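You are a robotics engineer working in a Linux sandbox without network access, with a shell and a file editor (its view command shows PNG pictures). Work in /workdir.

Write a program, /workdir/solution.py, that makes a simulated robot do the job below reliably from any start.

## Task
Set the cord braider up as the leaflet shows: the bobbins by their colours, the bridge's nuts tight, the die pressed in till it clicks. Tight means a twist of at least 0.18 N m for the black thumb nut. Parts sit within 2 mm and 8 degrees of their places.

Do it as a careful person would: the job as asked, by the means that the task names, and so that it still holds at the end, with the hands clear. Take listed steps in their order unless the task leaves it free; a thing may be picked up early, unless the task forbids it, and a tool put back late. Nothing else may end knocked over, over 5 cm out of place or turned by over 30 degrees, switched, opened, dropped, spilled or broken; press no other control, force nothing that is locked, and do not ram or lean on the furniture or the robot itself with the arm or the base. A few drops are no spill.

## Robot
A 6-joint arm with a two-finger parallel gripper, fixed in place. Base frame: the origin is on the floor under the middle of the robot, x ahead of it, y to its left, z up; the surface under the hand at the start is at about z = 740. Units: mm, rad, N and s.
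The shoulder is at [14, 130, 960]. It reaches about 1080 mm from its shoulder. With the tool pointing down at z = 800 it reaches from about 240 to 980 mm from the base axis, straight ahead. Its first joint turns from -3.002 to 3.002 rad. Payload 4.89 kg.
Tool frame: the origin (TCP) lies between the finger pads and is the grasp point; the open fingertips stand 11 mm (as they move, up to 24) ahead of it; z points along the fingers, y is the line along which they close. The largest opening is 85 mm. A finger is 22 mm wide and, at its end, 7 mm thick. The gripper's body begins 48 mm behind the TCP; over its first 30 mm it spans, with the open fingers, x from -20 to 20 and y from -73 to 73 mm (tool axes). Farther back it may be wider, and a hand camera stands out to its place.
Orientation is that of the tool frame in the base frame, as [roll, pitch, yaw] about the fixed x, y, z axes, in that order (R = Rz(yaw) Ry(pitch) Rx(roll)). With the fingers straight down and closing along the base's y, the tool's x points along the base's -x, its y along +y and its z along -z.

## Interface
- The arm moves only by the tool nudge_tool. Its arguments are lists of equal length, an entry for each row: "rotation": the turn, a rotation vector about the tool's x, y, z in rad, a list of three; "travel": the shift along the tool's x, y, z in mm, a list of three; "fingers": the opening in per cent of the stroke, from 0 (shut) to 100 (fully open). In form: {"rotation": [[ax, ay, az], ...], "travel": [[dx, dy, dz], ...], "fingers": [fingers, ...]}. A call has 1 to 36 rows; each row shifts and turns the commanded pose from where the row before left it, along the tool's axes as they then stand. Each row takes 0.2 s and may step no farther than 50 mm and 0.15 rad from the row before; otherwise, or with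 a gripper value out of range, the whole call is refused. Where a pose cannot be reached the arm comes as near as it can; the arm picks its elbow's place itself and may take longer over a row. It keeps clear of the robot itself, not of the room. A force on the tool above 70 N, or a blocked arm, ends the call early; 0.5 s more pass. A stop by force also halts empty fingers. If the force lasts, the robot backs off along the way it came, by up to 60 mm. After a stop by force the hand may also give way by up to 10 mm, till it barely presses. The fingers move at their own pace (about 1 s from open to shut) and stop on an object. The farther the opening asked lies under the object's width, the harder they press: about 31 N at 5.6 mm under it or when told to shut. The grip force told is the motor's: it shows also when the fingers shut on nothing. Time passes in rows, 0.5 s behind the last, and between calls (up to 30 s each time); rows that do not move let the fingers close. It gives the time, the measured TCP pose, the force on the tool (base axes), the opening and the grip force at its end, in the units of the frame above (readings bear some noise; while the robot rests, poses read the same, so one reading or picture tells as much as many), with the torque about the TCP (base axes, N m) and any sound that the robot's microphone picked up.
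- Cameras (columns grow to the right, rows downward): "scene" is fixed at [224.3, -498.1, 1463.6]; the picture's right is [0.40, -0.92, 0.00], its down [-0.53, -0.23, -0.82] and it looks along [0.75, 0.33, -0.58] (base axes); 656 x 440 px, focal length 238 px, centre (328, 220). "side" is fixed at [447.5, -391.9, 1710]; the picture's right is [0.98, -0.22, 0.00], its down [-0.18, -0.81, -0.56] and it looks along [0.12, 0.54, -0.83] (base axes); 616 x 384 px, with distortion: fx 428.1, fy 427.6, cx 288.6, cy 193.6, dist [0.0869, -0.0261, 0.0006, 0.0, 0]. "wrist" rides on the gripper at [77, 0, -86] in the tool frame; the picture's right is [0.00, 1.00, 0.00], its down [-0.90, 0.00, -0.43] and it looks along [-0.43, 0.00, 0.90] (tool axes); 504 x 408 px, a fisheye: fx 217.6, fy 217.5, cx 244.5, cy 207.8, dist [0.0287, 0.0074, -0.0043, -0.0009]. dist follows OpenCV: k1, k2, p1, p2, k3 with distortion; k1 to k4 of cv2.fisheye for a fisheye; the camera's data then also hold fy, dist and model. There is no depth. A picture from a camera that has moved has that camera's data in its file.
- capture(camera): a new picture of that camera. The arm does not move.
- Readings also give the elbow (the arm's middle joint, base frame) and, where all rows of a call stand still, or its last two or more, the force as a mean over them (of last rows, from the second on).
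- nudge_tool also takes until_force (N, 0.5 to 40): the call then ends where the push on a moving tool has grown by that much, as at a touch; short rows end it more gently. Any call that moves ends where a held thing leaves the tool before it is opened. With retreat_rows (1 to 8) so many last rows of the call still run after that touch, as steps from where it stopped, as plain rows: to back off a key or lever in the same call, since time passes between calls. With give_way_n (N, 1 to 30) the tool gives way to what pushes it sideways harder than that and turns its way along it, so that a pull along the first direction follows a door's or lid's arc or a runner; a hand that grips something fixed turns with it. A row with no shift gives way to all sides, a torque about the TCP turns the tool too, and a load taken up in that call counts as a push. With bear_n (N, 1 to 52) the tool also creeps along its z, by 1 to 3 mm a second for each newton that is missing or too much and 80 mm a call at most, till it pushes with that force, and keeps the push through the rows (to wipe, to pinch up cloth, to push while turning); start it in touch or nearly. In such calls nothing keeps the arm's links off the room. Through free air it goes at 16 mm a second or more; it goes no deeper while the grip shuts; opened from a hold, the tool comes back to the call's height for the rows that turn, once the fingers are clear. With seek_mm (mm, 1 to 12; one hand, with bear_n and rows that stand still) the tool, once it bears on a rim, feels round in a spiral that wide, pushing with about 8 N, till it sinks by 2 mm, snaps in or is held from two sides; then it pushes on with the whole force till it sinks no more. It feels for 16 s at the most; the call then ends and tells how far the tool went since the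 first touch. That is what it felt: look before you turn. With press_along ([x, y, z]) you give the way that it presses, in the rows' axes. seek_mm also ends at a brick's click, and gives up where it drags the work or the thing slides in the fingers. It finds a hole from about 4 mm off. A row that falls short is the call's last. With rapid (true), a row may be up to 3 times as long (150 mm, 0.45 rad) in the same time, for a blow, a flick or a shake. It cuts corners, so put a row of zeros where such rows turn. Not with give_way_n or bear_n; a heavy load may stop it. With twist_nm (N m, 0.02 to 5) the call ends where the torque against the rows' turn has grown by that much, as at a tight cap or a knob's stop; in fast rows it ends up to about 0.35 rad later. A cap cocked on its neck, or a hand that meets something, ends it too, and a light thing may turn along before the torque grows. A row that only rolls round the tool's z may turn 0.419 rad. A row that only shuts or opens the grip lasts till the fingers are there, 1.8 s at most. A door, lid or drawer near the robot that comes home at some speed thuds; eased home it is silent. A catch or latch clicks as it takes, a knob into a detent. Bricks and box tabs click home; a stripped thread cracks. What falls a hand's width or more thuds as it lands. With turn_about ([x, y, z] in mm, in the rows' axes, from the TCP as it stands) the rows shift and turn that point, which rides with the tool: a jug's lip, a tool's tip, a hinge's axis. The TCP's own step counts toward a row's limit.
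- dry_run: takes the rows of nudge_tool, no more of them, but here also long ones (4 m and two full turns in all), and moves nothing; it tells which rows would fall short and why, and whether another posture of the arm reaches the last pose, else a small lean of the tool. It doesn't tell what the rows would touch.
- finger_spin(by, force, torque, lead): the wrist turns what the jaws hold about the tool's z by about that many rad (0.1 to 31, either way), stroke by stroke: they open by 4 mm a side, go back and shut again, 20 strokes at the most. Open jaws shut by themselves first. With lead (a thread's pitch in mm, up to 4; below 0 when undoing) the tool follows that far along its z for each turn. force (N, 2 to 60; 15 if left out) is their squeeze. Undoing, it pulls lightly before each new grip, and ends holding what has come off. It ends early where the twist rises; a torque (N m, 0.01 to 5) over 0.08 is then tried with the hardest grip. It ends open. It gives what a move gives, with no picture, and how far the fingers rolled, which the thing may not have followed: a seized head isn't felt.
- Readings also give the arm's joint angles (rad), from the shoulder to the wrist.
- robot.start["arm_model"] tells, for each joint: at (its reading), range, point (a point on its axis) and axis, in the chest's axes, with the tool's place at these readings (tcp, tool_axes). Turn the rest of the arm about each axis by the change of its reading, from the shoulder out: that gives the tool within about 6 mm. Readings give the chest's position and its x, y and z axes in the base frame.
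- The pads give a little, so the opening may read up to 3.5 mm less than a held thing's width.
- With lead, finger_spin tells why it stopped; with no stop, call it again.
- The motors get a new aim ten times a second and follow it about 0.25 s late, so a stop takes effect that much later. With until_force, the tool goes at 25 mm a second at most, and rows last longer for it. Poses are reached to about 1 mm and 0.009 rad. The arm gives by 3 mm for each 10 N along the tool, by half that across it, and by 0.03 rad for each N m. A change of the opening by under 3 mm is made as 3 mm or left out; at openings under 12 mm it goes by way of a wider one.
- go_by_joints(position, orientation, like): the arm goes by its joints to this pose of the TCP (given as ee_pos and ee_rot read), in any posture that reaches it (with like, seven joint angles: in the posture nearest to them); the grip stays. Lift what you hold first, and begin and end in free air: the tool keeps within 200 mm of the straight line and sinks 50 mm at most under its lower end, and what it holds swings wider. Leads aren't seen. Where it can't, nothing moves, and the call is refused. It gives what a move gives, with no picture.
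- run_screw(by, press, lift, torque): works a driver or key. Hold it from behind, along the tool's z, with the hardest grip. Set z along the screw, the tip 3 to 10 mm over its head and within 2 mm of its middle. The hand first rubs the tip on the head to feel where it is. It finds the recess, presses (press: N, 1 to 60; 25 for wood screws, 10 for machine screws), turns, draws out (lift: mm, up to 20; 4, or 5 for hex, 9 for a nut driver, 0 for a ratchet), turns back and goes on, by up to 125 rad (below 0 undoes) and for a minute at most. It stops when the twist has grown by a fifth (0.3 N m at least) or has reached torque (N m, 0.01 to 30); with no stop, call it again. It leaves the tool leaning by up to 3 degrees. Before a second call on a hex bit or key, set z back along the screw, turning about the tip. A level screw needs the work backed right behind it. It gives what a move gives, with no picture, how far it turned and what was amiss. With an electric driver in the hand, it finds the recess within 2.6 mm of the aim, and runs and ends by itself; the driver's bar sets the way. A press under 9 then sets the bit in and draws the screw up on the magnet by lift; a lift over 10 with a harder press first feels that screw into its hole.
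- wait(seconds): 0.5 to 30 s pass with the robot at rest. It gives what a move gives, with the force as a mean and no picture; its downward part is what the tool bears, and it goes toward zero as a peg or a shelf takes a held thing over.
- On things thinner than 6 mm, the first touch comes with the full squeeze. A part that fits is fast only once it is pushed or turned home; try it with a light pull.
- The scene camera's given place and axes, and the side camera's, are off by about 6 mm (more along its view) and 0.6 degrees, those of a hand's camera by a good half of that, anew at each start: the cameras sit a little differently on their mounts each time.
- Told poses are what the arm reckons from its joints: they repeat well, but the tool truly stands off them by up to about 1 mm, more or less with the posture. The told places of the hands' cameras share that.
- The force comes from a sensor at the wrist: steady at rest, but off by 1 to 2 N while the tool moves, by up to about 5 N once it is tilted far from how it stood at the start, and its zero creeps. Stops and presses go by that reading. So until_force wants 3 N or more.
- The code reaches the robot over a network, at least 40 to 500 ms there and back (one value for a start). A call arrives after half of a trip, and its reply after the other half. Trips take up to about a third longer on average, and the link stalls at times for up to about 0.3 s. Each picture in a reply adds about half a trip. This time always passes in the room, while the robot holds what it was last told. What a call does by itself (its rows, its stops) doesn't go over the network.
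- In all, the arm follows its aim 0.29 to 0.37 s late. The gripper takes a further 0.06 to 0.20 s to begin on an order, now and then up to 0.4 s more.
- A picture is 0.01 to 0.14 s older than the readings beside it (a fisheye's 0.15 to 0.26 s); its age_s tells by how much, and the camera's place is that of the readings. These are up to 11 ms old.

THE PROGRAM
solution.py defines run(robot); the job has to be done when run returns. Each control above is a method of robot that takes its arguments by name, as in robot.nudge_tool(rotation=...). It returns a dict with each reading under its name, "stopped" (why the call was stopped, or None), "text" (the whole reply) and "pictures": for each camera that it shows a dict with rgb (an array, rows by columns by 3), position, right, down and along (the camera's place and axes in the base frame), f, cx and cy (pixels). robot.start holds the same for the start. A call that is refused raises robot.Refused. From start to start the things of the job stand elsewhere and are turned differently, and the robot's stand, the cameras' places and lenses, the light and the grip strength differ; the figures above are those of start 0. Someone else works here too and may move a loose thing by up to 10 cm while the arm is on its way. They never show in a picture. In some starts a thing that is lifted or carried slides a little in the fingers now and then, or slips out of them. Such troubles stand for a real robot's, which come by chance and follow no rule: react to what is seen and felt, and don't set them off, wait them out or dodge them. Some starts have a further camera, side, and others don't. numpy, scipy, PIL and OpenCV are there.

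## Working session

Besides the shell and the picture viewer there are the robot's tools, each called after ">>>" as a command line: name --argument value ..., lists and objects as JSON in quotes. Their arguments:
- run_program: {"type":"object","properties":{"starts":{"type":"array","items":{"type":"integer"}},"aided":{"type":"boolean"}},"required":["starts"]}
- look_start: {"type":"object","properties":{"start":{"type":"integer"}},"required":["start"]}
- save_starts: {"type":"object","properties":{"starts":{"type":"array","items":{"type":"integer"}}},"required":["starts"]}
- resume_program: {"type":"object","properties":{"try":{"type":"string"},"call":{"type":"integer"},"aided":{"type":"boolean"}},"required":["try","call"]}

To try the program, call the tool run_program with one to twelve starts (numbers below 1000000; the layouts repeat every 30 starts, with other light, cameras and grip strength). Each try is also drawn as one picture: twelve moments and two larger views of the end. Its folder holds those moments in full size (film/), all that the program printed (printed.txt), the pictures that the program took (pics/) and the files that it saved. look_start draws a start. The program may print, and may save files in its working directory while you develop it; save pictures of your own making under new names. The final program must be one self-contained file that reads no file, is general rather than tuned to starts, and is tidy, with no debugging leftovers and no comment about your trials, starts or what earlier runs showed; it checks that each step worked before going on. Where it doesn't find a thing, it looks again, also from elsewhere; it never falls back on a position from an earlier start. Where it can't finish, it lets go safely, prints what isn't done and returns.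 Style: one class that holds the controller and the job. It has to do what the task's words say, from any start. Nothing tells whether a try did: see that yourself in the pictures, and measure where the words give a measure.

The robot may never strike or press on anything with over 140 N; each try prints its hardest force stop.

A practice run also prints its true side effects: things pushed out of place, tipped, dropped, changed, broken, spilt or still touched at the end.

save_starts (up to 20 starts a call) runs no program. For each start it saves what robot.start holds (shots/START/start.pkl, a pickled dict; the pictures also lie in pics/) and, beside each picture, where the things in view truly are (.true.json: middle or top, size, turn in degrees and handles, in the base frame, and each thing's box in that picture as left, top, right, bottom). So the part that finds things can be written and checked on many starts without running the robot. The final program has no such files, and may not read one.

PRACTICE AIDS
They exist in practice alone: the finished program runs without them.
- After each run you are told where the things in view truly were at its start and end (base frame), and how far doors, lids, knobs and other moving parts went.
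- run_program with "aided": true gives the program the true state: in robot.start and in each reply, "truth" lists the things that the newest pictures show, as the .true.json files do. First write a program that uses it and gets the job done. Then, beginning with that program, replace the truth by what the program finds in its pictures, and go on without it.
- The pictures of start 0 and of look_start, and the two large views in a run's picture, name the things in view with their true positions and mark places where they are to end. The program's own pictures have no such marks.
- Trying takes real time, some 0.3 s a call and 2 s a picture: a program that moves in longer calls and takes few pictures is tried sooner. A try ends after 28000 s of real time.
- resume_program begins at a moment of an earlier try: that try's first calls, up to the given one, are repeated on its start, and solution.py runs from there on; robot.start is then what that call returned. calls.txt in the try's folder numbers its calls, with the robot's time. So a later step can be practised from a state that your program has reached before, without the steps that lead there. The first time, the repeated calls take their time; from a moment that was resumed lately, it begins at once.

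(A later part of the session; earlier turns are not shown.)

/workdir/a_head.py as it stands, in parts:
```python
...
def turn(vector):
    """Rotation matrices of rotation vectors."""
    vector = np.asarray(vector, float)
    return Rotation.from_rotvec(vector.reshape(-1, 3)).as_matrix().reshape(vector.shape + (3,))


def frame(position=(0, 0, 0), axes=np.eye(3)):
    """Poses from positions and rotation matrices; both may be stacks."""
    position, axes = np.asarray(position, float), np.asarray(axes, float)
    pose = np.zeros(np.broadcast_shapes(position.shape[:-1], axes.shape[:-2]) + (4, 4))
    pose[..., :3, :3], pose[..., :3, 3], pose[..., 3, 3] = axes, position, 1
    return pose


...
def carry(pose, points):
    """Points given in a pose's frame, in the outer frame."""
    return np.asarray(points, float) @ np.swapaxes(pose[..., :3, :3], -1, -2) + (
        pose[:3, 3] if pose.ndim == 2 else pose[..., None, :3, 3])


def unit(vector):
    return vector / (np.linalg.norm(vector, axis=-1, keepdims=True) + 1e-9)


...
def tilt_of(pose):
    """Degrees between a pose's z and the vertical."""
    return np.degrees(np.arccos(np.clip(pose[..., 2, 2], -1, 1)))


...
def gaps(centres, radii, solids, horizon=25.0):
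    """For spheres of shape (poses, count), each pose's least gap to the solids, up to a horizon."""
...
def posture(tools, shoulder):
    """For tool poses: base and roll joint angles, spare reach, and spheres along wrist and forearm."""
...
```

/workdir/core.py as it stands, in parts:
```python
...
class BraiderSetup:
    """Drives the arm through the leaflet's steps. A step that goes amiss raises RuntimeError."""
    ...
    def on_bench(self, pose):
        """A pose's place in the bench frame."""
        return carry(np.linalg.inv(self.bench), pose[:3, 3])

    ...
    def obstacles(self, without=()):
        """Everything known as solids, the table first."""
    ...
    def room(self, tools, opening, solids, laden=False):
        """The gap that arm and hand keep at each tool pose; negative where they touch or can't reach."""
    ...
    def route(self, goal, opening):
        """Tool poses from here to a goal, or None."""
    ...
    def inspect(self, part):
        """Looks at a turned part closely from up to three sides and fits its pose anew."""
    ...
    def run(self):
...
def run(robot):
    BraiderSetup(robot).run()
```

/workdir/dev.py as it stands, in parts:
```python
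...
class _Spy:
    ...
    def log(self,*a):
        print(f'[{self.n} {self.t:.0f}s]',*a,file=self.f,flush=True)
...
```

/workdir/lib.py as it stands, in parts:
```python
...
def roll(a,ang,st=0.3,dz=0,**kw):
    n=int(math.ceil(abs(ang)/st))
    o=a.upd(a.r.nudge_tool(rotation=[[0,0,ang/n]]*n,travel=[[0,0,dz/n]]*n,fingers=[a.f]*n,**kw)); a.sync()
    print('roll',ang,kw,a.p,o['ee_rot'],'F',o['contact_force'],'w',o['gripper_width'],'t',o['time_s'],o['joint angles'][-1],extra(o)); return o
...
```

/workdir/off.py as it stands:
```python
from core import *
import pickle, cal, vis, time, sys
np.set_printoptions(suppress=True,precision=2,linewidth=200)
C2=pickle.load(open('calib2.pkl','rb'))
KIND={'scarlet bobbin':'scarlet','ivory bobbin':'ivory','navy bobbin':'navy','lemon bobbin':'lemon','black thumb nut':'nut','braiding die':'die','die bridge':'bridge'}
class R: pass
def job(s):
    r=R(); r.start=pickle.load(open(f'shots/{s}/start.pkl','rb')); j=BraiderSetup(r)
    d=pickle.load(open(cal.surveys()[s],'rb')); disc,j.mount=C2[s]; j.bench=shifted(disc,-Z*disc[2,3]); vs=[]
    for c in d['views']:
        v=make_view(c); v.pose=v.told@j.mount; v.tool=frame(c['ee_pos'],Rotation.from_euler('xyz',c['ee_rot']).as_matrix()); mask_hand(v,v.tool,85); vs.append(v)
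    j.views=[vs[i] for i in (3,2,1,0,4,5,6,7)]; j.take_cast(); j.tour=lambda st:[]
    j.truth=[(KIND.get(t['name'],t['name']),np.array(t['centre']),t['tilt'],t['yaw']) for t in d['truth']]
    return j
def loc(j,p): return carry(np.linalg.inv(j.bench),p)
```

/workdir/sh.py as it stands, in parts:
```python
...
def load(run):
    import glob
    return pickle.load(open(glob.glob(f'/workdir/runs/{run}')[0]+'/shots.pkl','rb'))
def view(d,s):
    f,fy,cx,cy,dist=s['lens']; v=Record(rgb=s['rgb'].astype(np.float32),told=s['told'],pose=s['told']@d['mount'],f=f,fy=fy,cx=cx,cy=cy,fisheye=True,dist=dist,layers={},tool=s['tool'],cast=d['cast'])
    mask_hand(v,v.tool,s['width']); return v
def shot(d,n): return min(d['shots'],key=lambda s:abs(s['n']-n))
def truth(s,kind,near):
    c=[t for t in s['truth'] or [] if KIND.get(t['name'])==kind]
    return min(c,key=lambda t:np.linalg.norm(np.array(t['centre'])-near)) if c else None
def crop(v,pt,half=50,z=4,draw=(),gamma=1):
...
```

```bash
cd /workdir && cat > t11.py <<'E'
from sh import *
import off
def mk(run,n):
    d=load(run); s=shot(d,n); r=off.R(); r.start=pickle.load(open(f'shots/{int(run.split("start")[1])%30}/start.pkl','rb')); j=BraiderSetup(r)
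    j.bench,j.mount,j.cast,j.furniture,j.shoulder=d['bench'],d['mount'],d['cast'],d['furniture'],d['shoulder']
    j.loose=[Record(kind=k,pose=p,checked=True) for k,p in s['loose']]; j.seated=[Record(kind=k,pose=p) for k,p in s['seated']]; j.tool=j.aim=s['tool']
    return d,s,j
if __name__=='__main__':
  for n,pos in ((110,(1040.7,364.7,803.2)),(165,(1028.7,356.5,815.8)),(192,(1028.7,358.5,844.3)),(218,(1031.9,359.9,830.6)),(245,(1028.1,352.1,834.7)),(272,(1041.9,378.1,822.3)),(300,None)):
    d,s,j=mk('020_start28',n)
    for p in (s['tool'][:3,3],pos):
        if p is None: continue
        t=frame(p,s['tool'][:3,:3]); a=posture(t[None],j.shoulder); sol=j.obstacles()
        g=np.array([[gaps(a.centres[:,i:i+1],a.radii[i:i+1],[q],200)[0] for q in sol] for i in range(len(a.radii))])
        i,k=np.unravel_index(g.argmin(),g.shape)
        print(n,'spare',a.spare,'min',g.min().round(1),'sphere',i,carry(np.linalg.inv(j.bench),a.centres[0,i]),'solid',k,j.on_bench(sol[k].pose), 'end',carry(np.linalg.inv(j.bench),a.centres[0,8]),'elbow',carry(np.linalg.inv(j.bench),a.centres[0,-1]))
E
OMP_NUM_THREADS=1 python t11.py; grep -n 'elbow' runs/020_start28/printed.txt | head -3; ls shots | head -40 | tr '\n' ' '
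```

```text
110 spare [40.55] min 14.2 sphere 9 [  12.51 -100.11  968.61] solid 8 [   0. -120.  898.] end [  8.98 -70.32 968.61] elbow [-351.67 -121.05 1093.69]
110 spare [3.2] min -0.9 sphere 4 [ 14.29  75.73 923.77] solid 12 [  0. 120. 898.] end [ 41.69 -40.48 930.73] elbow [-332.68 -105.01  993.76]
165 spare [38.52] min 17.3 sphere 9 [  15.47 -110.93  973.55] solid 8 [   0. -120.  898.] end [ 12.37 -81.09 973.55] elbow [-350.74 -126.83 1093.33]
165 spare [13.25] min 13.1 sphere 9 [ 38.5  -86.91 946.84] solid 8 [   0. -120.  898.] end [ 34.6  -57.17 946.84] elbow [-336.5  -113.88 1032.57]
192 spare [41.35] min 12.0 sphere 9 [  13.07 -115.46  968.99] solid 8 [   0. -120.  898.] end [ 10.13 -85.61 968.99] elbow [-351.12 -129.14 1095.03]
192 spare [18.34] min 21.9 sphere 9 [ 33.67 -88.65 964.56] solid 8 [   0. -120.  898.] end [ 29.81 -58.9  964.56] elbow [-340.65 -115.   1053.44]
218 spare [42.76] min 13.4 sphere 9 [  11.64 -115.66  970.67] solid 8 [   0. -120.  898.] end [  8.71 -85.81 970.67] elbow [-352.13 -129.27 1097.92]
218 spare [14.9] min 14.0 sphere 9 [ 36.98 -87.69 950.42] solid 8 [   0. -120.  898.] end [ 33.1  -57.94 950.42] elbow [-337.54 -114.32 1038.37]
245 spare [42.96] min 13.7 sphere 9 [  11.46 -115.95  970.95] solid 8 [   0. -120.  898.] end [  8.54 -86.1  970.95] elbow [-352.27 -129.43 1098.35]
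245 spare [21.34] min 9.5 sphere 9 [ 31.41 -95.85 953.66] solid 8 [   0. -120.  898.] end [ 27.81 -66.06 953.66] elbow [-340.3  -118.63 1053.75]
272 spare [41.88] min 15.1 sphere 9 [  12.54 -116.12  972.24] solid 8 [   0. -120.  898.] end [  9.63 -86.26 972.24] elbow [-351.93 -129.54 1097.51]
272 spare [-1.95] min 7.3 sphere 4 [ 20.64  73.86 936.12] solid 12 [  0. 120. 898.] end [ 47.6  -42.45 943.14] elbow [-331.11 -106.28  971.39]
300 spare [41.86] min 18.1 sphere 9 [ 11.1  -99.68 972.87] solid 8 [   0. -120.  898.] end [  7.55 -69.89 972.87] elbow [-353.11 -120.9  1097.8 ]
0 1 10 11 12 13 14 15 16 17 18 19 2 20 21 22 23 24 25 26 27 28 29 3 4 5 6 7 8 9 
```

View /workdir/runs/020_start28/film.png

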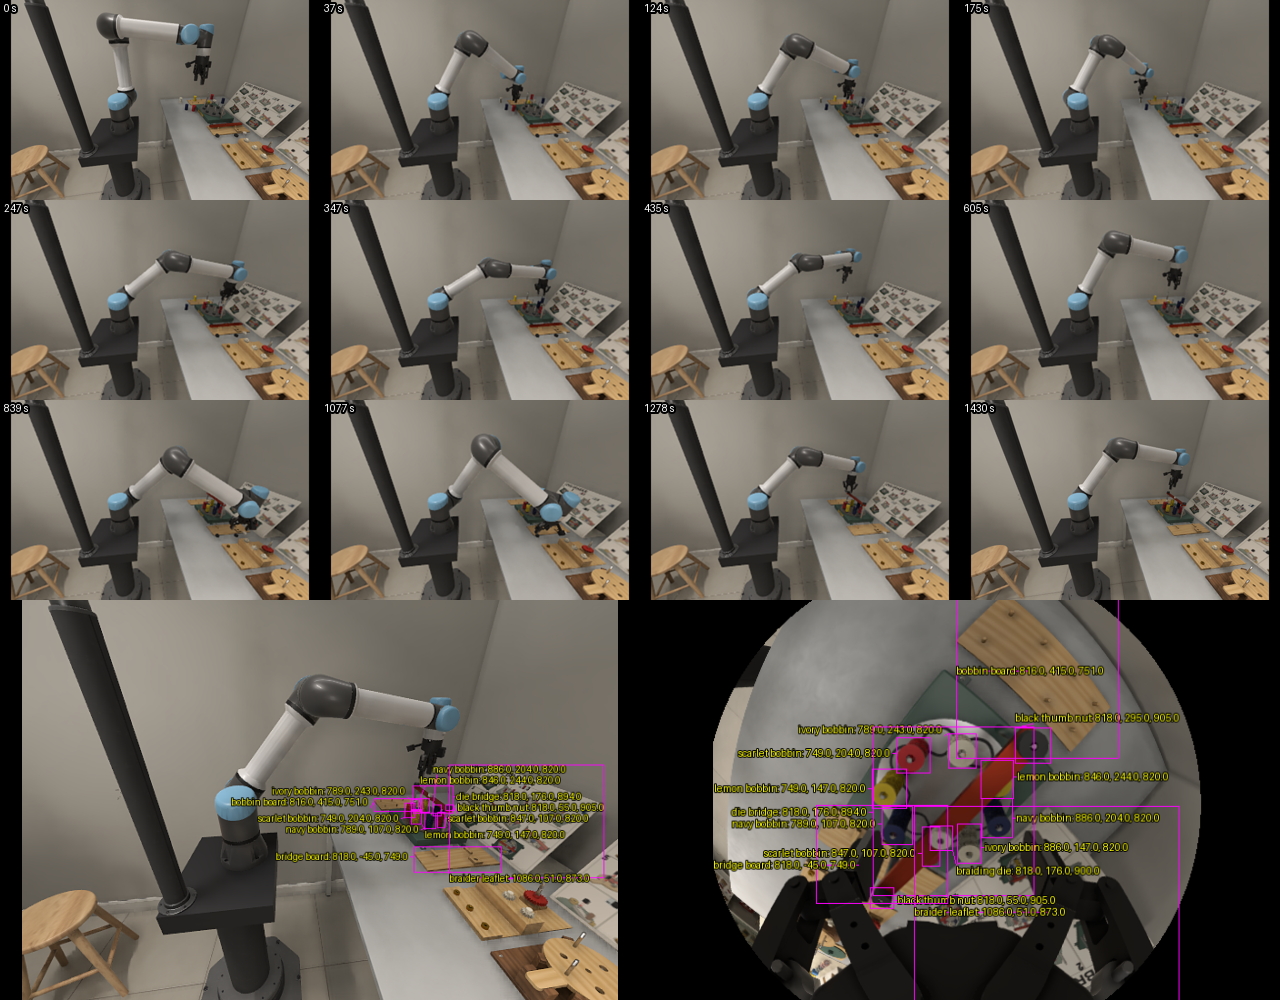

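```bash
cd /workdir && cat > solution.py <<'E'
import numpy as np
from scipy.spatial.transform import Rotation as R
def run(robot):
    r=robot.start
    print(r['ee_pos'],r['ee_rot'],r['joint angles'],r['elbow'])
    d=robot.dry_run(rotation=[[0,0,0]]*8,travel=[[0,0,5]]*8,fingers=[41.9]*8); print(d['text'][:600])
    for i in range(9):
        r=robot.nudge_tool(rotation=[[0,0,0]],travel=[[0,0,4]],fingers=[41.9],until_force=6)
        print(i,r['ee_pos'],r['ee_rot'],r['joint angles'],r['elbow'],r['contact_force'],r['stopped'])
        if r['stopped']: break
    robot.capture(camera='scene')
    try: robot.capture(camera='side')
    except Exception as e: print(e)
E
```

```text
(no output)
```

>>> resume_program --try "020_start28" --call 168

```text
start 28: the program ran to its end; ended at 381 s after 10 calls; force stops 0; side effects: none; picture: runs/021_start28/film.png
truly, at the start (base frame, mm): scarlet bobbin middle [671.0, 247.0, 768.0], turned -124.0 degrees; ivory bobbin middle [601.0, 433.0, 768.0], turned -49.0 degrees; navy bobbin middle [1051.0, 364.0, 768.0], turned -166.0 degrees; lemon bobbin middle [859.0, 326.0, 768.0], turned -75.0 degrees; ivory bobbin middle [928.0, 338.0, 771.0], turned -135.0 degrees; scarlet bobbin middle [989.0, 479.0, 768.0], turned 20.0 degrees; lemon bobbin middle [764.0, 441.0, 776.0], turned 124.0 degrees; navy bobbin middle [612.0, 278.0, 768.0], turned 90.0 degrees; die bridge middle [818.0, -18.0, 762.0], turned 0.0 degrees; black thumb nut middle [697.0, -104.0, 749.0], turned 93.0 degrees; black thumb nut middle [828.0, -118.0, 747.0], turned 140.0 degrees; braiding die middle [900.0, -107.0, 749.0], turned -40.0 degrees; brass bush middle [703.0, -205.0, 754.0], turned -90.0 degrees; bridge board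 middle [818.0, -45.0, 749.0], turned -90.0 degrees
truly, at the end (base frame, mm): scarlet bobbin middle [749.0, 204.0, 820.0], turned -125.0 degrees; ivory bobbin middle [789.0, 243.0, 820.0], turned -84.0 degrees; navy bobbin middle [1044.0, 381.0, 768.0], turned -158.0 degrees; lemon bobbin middle [859.0, 326.0, 768.0], turned -75.0 degrees; ivory bobbin middle [886.0, 147.0, 820.0], turned -135.0 degrees; scarlet bobbin middle [847.0, 107.0, 820.0], turned -60.0 degrees; lemon bobbin middle [764.0, 441.0, 776.0], turned 124.0 degrees; navy bobbin middle [886.0, 204.0, 820.0], turned 100.0 degrees; die bridge middle [818.0, -18.0, 762.0], turned 0.0 degrees; black thumb nut middle [697.0, -104.0, 749.0], turned 93.0 degrees; black thumb nut middle [828.0, -118.0, 747.0], turned 140.0 degrees; braiding die middle [900.0, -107.0, 749.0], turned -40.0 degrees; bobbin board middle [816.0, 415.0, 751.0], turned -90.0 degrees; braider leaflet middle [1086.0, 51.0, 873.0], turned -90.0 degrees
[1028.8, 356.4, 815.9] [-3.133, 0.7, -2.347] [0.129, 1.391, 0.0, 0.414, 2.395, 1.169, -0.538] [473.9, 61.0, 1035.9]
would fall short: row 7, 8 (row 7: joint 3 at its end (1 is at the shoulder); short by 5.0 mm and 0.0 rad; no clear posture reaches the last pose from here)
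0 [1029.9, 356.9, 816.5] [-3.13, 0.702, -2.348] [0.129, 1.4, 0.0, 0.396, 2.389, 1.171, -0.536] [474.1, 61.0, 1031.9] [-1.9, 0.4, -0.6] None
1 [1032.1, 359.1, 815.8] [-3.126, 0.705, -2.344] [0.133, 1.417, 0.0, 0.363, 2.379, 1.173, -0.536] [475.0, 62.0, 1025.1] [-1.8, 0.4, 0.0] None
2 [1032.1, 365.0, 810.6] [-3.127, 0.702, -2.342] [0.138, 1.438, 0.0, 0.332, 2.365, 1.173, -0.534] [476.0, 65.1, 1016.0] [-1.8, 0.6, 0.3] None
3 [1033.8, 369.0, 808.4] [-3.128, 0.703, -2.341] [0.141, 1.466, 0.0, 0.281, 2.344, 1.173, -0.531] [477.2, 65.9, 1004.9] [-2.1, 0.2, 0.5] None
4 [1036.0, 369.0, 810.7] [-3.124, 0.707, -2.339] [0.141, 1.482, 0.0, 0.244, 2.328, 1.175, -0.531] [478.0, 66.0, 996.8] [-2.4, 0.6, -0.2] None
5 [1038.2, 370.8, 812.7] [-3.119, 0.714, -2.335] [0.143, 1.511, 0.0, 0.183, 2.304, 1.175, -0.529] [478.9, 66.9, 984.9] [-2.0, 0.7, -0.2] None
6 [1038.2, 380.0, 820.2] [-3.119, 0.712, -2.335] [0.154, 1.508, 0.0, 0.166, 2.29, 1.183, -0.52] [478.1, 72.1, 986.0] [-1.8, 0.1, -0.7] stopped in row 1: the arm was blocked (forearm on something outside); the commanded pose is now the measured one
```

```bash
cd /workdir && cat > t12.py <<'E'
from t11 import *
d,s,j=mk('020_start28',165)
rows=[([1028.8,356.4,815.9],[-3.133,0.7,-2.347]),([1029.9,356.9,816.5],[-3.13,0.702,-2.348]),([1032.1,359.1,815.8],[-3.126,0.705,-2.344]),([1032.1,365.0,810.6],[-3.127,0.702,-2.342]),([1033.8,369.0,808.4],[-3.128,0.703,-2.341]),([1036.0,369.0,810.7],[-3.124,0.707,-2.339]),([1038.2,370.8,812.7],[-3.119,0.714,-2.335]),([1038.2,380.0,820.2],[-3.119,0.712,-2.335])]
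L=lambda p:carry(np.linalg.inv(j.bench),p)
for p,r in rows:
    t=frame(p,Rotation.from_euler('xyz',r).as_matrix()); a=posture(t[None],j.shoulder); c=L(a.centres[0])
    w=c[0]+(c[1]-c[0])*12/32; off=unit(c[4]-c[0]); side=unit(c[5]-c[9]); end=c[8]-15*side; fa=unit(c[-1]-c[10])
    out=[]
    for st in ((0,-120,912),(0,120,912)):
        q=np.array(st)-end
        out.append(f'lat {q@side:.0f} rad {np.linalg.norm(q-(q@side)*side):.0f} fore {np.linalg.norm(np.cross(q-7*side,fa)):.0f}')
        q=np.array(st)-w; out.append(f'| k {q@off:.0f} rad {np.linalg.norm(q-(q@off)*off):.0f}  ||')
    print(a.spare.round(0),'w',w.round(0),'end',end.round(0),*out)
E
OMP_NUM_THREADS=1 python t12.py; ls runs/021_start28/pics | tail -4
```

```text
[14.] w [ 101.   71. 1001.] end [ 36. -72. 945.] lat -43 rad 53 fore 65 | k 153 rad 177  || lat 195 rad 35 fore 191 | k 127 rad 65  ||
[13.] w [ 101.   72. 1001.] end [ 36. -71. 945.] lat -43 rad 54 fore 66 | k 154 rad 178  || lat 194 rad 35 fore 191 | k 128 rad 64  ||
[11.] w [ 102.   74. 1000.] end [ 38. -69. 944.] lat -45 rad 55 fore 66 | k 155 rad 179  || lat 193 rad 34 fore 189 | k 128 rad 62  ||
[9.] w [103.  80. 995.] end [ 40. -64. 939.] lat -50 rad 55 fore 67 | k 154 rad 184  || lat 188 rad 31 fore 183 | k 127 rad 56  ||
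[6.] w [105.  84. 993.] end [ 42. -61. 937.] lat -53 rad 56 fore 68 | k 156 rad 187  || lat 185 rad 29 fore 180 | k 127 rad 52  ||
[4.] w [106.  84. 995.] end [ 44. -61. 938.] lat -53 rad 58 fore 69 | k 157 rad 187  || lat 185 rad 31 fore 180 | k 129 rad 52  ||
[3.] w [107.  85. 996.] end [ 45. -59. 938.] lat -53 rad 60 fore 69 | k 159 rad 188  || lat 184 rad 32 fore 179 | k 131 rad 51  ||
[-0.] w [ 107.   95. 1003.] end [ 47. -51. 946.] lat -61 rad 67 fore 79 | k 166 rad 195  || lat 176 rad 39 fore 172 | k 136 rad 45  ||
209_scene.json
209_scene.png
210_side.json
210_side.png
```

```bash
cd /workdir && python -c "
import cv2,numpy as np
a=cv2.imread('runs/021_start28/pics/209_scene.png'); b=cv2.imread('runs/021_start28/pics/210_side.png'); print(a.shape,b.shape)
a=cv2.resize(a[110:290,300:560],None,fx=4,fy=4,interpolation=cv2.INTER_CUBIC); b=cv2.resize(b,None,fx=1040/b.shape[1],fy=1040/b.shape[1],interpolation=cv2.INTER_CUBIC)
cv2.imwrite('pics/x.png',np.vstack([a,b]))"
```

```text
(440, 656, 3) (384, 616, 3)
```

View /workdir/pics/x.png

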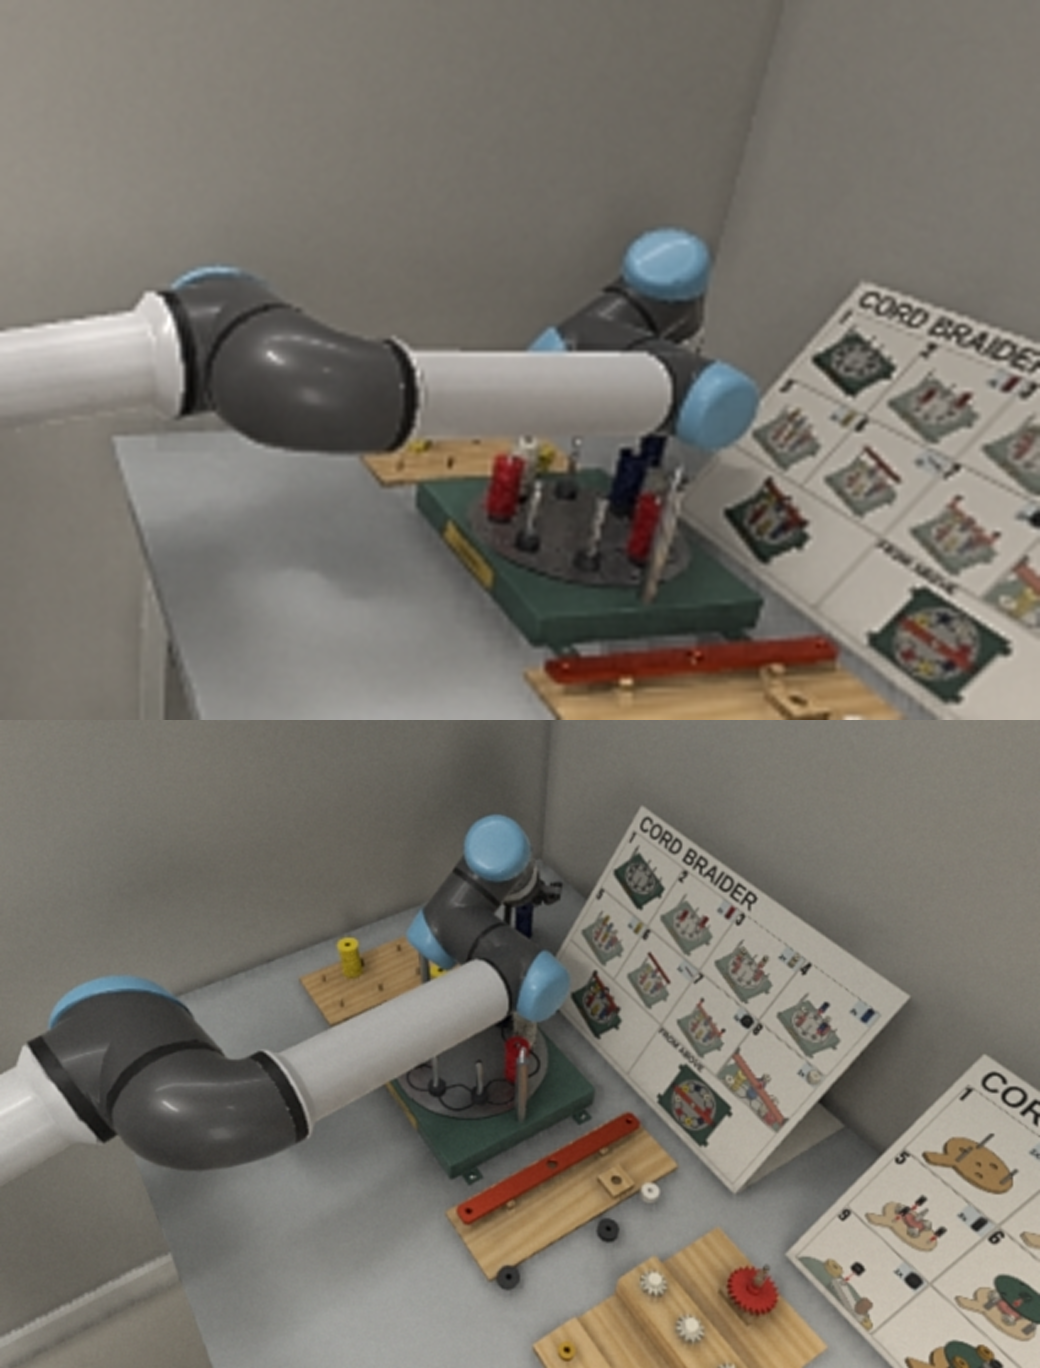

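```bash
cd /workdir && cat > t12.py <<'E'
from t11 import *
d,s,j=mk('020_start16',333)
s0=shot(d,320); print(s0['n'],s0['tag'],[ (k,j.on_bench(p).round()) for k,p in s0['loose']]); print([ (k,j.on_bench(p).round()) for k,p in s['seated']][-3:])
j.loose=[Record(kind=k,pose=p,checked=False) for k,p in s0['loose']]
q=s0['tool']; R0=q[:3,:3]
import re
for l in open('runs/020_start16/log.txt'):
    if re.match(r'\[32[0-8] ',l): print(l[:150].rstrip())
sw=posture(q[None],j.shoulder); print(sw.roll)
t=frame((767.4,195.5,988.4),R0@turn(Z*(1.286-sw.roll[0]))); print(posture(t[None],j.shoulder).roll)
j.tool=j.aim=t; j.opening=37.
def trav(goal,opening=None):
    path=j.route(goal,opening); sol=j.obstacles()
    for p in path: print(j.on_bench(p),tilt_of(p).round(),j.room(p[None],85.,sol).round(1),j.room(p[None],37.,sol).round(1),posture(p[None],j.shoulder).roll)
    raise SystemExit
j.travel=trav
j.inspect(j.loose[0])
E
OMP_NUM_THREADS=1 python t12.py
```

```text
318 fit/hover/check_grip [('die', array([  17., -262.,  749.]))]
[('bridge', array([ -0.,   0., 894.])), ('nut', array([  -0., -120.,  905.])), ('nut', array([  0., 120., 905.]))]
[320 954s]      . nudge_ 1 0.0  pos [766.2 194.5 946.1] F [-0.5  0.1  0.5] Tz 0.02 w 25.9 q6 1.655
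[320 954s]   hover -> [  0. 120. 911.]T0   cpu0
[321 956s]      . nudge_ 1 0.0 {'until_force': 5} pos [767.3 194.9 933. ] F [ 3.7  1.3 -0.5] Tz 0.02 w 25.9 q6 1.655 stopped in row 1: the force on th
[321 956s]   lower -> 0.12   cpu0
[322 959s]      . nudge_ 4 0.0 {'bear_n': 5} pos [767.8 194.5 932.8] F [5.8 1.8 4.6] Tz 0.05 w 25.9 q6 2.857
[323 961s]      . nudge_ 1 43.02325581395349  pos [767.8 194.5 932.8] F [-0.8  0.5  0.9] Tz 0.03 w 36.8 q6 2.857
[324 962s]      . nudge_ 1 43.02325581395349 {'until_force': 6} pos [766.4 194.2 928.3] F [0.1 0.5 1. ] Tz 0.02 w 36.8 q6 2.859
[325 1028s]      . finger 0  {'by': 31, 'lead': 1, 'torque': 0.25, 'force': 15} pos [767.1 194.2 926. ] F [-0.7 -0.1  0.6] Tz 0.02 w 38.5 q6 2.684   {
[326 1096s]      . finger 0  {'by': 31, 'lead': 1, 'torque': 0.25, 'force': 15} pos [767.4 194.5 924.1] F [0.  0.9 0.4] Tz 0.02 w 38.5 q6 2.679   {'fi
[327 1134s]      . finger 0  {'by': 31, 'lead': 1, 'torque': 0.25, 'force': 15} pos [767.3 194.4 923.7] F [-0.4  1.   0.4] Tz 0.01 w 38.5 q6 1.285 the
[328 1136s]      . nudge_ 2 43.02325581395349  pos [767.4 195.5 988.4] F [-0.7  0.4 -0.6] Tz 0.01 w 38.5 q6 1.286
[328 1136s]   tighten -> None   cpu0
[328 1136s]  fit -> None   cpu1
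[328 1136s]  >> fit (die, [ -0.   0. 901.]T0)
[1.65]
[1.29]
[  2.16  84.42 976.56] 178.0 [25.] [25.] [1.23]
[  2.73  47.74 964.72] 176.0 [25.] [25.] [1.17]
[  3.31  11.06 952.88] 174.0 [25.] [25.] [1.11]
[  3.88 -25.61 941.04] 172.0 [25.] [18.8] [1.05]
[  4.45 -62.29 929.2 ] 170.0 [25.] [6.9] [0.99]
[  5.02 -98.97 917.36] 168.0 [15.2] [-6.8] [0.93]
[   5.59 -135.65  905.52] 166.0 [25.] [4.1] [0.87]
[   6.16 -172.32  893.68] 164.0 [19.1] [7.6] [0.8]
[   6.73 -209.    881.84] 162.0 [25.] [25.] [0.74]
[   7.31 -245.68  870.  ] 161.0 [25.] [25.] [0.67]
[   7.31 -245.68  870.  ] 161.0 [25.] [25.] [0.67]
[   7.31 -245.68  841.92] 161.0 [23.4] [23.4] [0.67]
[   7.31 -245.68  813.84] 161.0 [22.5] [22.5] [0.67]
```

```bash
cd /workdir && grep -v '     \. ' runs/020_start4/log.txt | grep -n -A42 'nut part is not in the fingers' | grep -v 'kind=die' | cut -c1-190 | head -60; python - <<'E'
from sh import *
d=load('020_start4')
print([(s['n'],s['tag'].split('/')[-1][:5]) for s in d['shots'] if s['n']>230][:50])
E
```

```text
130:[289 822s]   hover RAISED the nut part is not in the fingers 
131-[289 822s]   recover -> None   cpu0
132-[308 851s]    take_stock -> None N=12
133-      {kind=nut pose=[-60.8 226.  752.5]T0} 0.63 ERR[-1.59  2.66 -8.49] T0/141 
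135-[308 851s]   look_round -> None   cpu3
136-[317 876s]   inspect -> None {kind=nut pose=[-59.6 226.  756.2]T39}ERR[-0.71  3.52 -4.84] T39/141  cpu1
137-[317 876s]   plan_grasp -> {pose=[-59.6 226.  756.2]T39 tool=[-64.  224.3 779. ]T171 width=26 lift=50 tilt=0.00} ERR[-0.71  3.52 -4.84] T39/141  cpu0
138-[321 884s]      sees nut True 0.65 [ 0.97 -0.7  -0.16] ERR[ 0.26  2.83 -5.  ] T39/141
139-[325 893s]   pick -> None   cpu0
140-[325 893s]   >> set_down (0.00)
141-[327 895s]    check_grip -> False ERR[-0.09  2.41 -4.51] T38/141  cpu0
142-[329 900s]    lower -> 12.69   cpu0
143-[333 905s]   set_down -> None   cpu0
144-[333 905s]   plan_grasp -> {pose=[-217.6  239.3  747. ]T0 tool=[-217.6  239.3  769.2]T180 width=26 lift=50 tilt=0.00} ERR[-0.94  0.27  0.  ] T0/180  cpu0
145-[336 909s]      sees nut True 0.74 [-0.48 -2.18 -1.  ] ERR[-1.42 -1.91 -1.  ] T0/180
146-[340 918s]   pick -> None   cpu0
147-[343 922s]    check_grip -> False ERR[-1.36 -1.07 -2.2 ] T0/180  cpu0
148-[344 924s]   hover -> [  0. 120. 911.]T0   cpu0
149-[345 926s]   lower -> 5.80   cpu0
150-[346 932s]   feel_in -> -8.20   cpu0
151-[351 972s]   tighten RAISED the nut did not come tight (the grip shut on nothing) 
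152-[351 972s]   recover -> None   cpu0
153-[370 1002s]    take_stock -> None N=12
154-      {kind=nut pose=[-285.9  360.3  752.9]T70} 0.57 ERR[-372.77  -30.46 -152.12] T70/180 
156-[370 1002s]   look_round -> None   cpu4
157-[379 1022s]   inspect RAISED the nut part is not where it was 
158-[379 1022s]   recover -> None   cpu0
159-[403 1064s]    take_stock -> None N=12
161-      {kind=nut pose=[ 178.2 -415.9  752.6]T65} 0.65 ERR[ 333.21  -82.4  -152.4 ] T65/0  cpu4
162-[403 1064s]   look_round -> None   cpu4
163-[412 1083s]   inspect RAISED the nut part is not where it was 
164-[412 1083s]   recover -> None   cpu0
165-[430 1114s]    take_stock -> None N=12
166-      {kind=nut pose=[-273.1  362.7  755.9]T110} 0.57 ERR[-365.34  -19.7  -149.06] T110/180 
168-[430 1114s]   look_round -> None   cpu4
169-[439 1132s]   inspect RAISED the nut part is not where it was 
170-[439 1132s]   recover -> None   cpu0
171-[457 1163s]    take_stock -> None N=12
172-      {kind=nut pose=[-286.1  364.9  754.7]T112} 0.55 ERR[-376.15  -27.39 -150.33] T112/180 
[(233, 'check'), (246, 'inspe'), (249, 'inspe'), (252, 'inspe'), (255, 'look_'), (258, 'look_'), (261, 'look_'), (264, 'look_'), (267, 'look_'), (270, 'look_'), (273, 'inspe'), (276, 'inspe'), (279, 'inspe'), (283, 'pick'), (293, 'look_'), (296, 'look_'), (299, 'look_'), (302, 'look_'), (305, 'look_'), (308, 'look_'), (311, 'inspe'), (314, 'inspe'), (317, 'inspe'), (321, 'pick'), (327, 'check'), (333, 'set_d'), (336, 'pick'), (343, 'check'), (355, 'look_'), (358, 'look_'), (361, 'look_'), (364, 'look_'), (367, 'look_'), (370, 'look_'), (373, 'inspe'), (376, 'inspe'), (379, 'inspe'), (382, 'look_'), (385, 'look_'), (388, 'look_'), (391, 'look_'), (394, 'look_'), (397, 'look_'), (400, 'take_'), (403, 'take_'), (406, 'inspe'), (409, 'inspe'),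 (412, 'inspe'), (415, 'look_'), (418, 'look_')]
```

```bash
cd /workdir && cat > t12.py <<'E'
from sh import *
d=load('020_start4'); ims=[]
for n in (273,276,279,283,311,314,317,321,327,333,336,343,355,361,364):
    s=shot(d,n); v=view(d,s); near=s['tool'][:3,3] if n<350 else carry(d['bench'],(0,120,905))
    if 310<n<318: near=carry(d['bench'],(-60,226,760))
    t=truth(s,'nut',near); im=crop(v,t['centre'],32,4,gamma=.5); cv2.putText(im,f"{n} T{t['tilt']}",(3,14),0,.5,(255,255,0)); ims.append(im)
cv2.imwrite('pics/x.png',np.vstack([np.hstack(ims[i:i+5]) for i in (0,5,10)])[...,::-1])
E
OMP_NUM_THREADS=1 python t12.py
```

```text
(no output)
```

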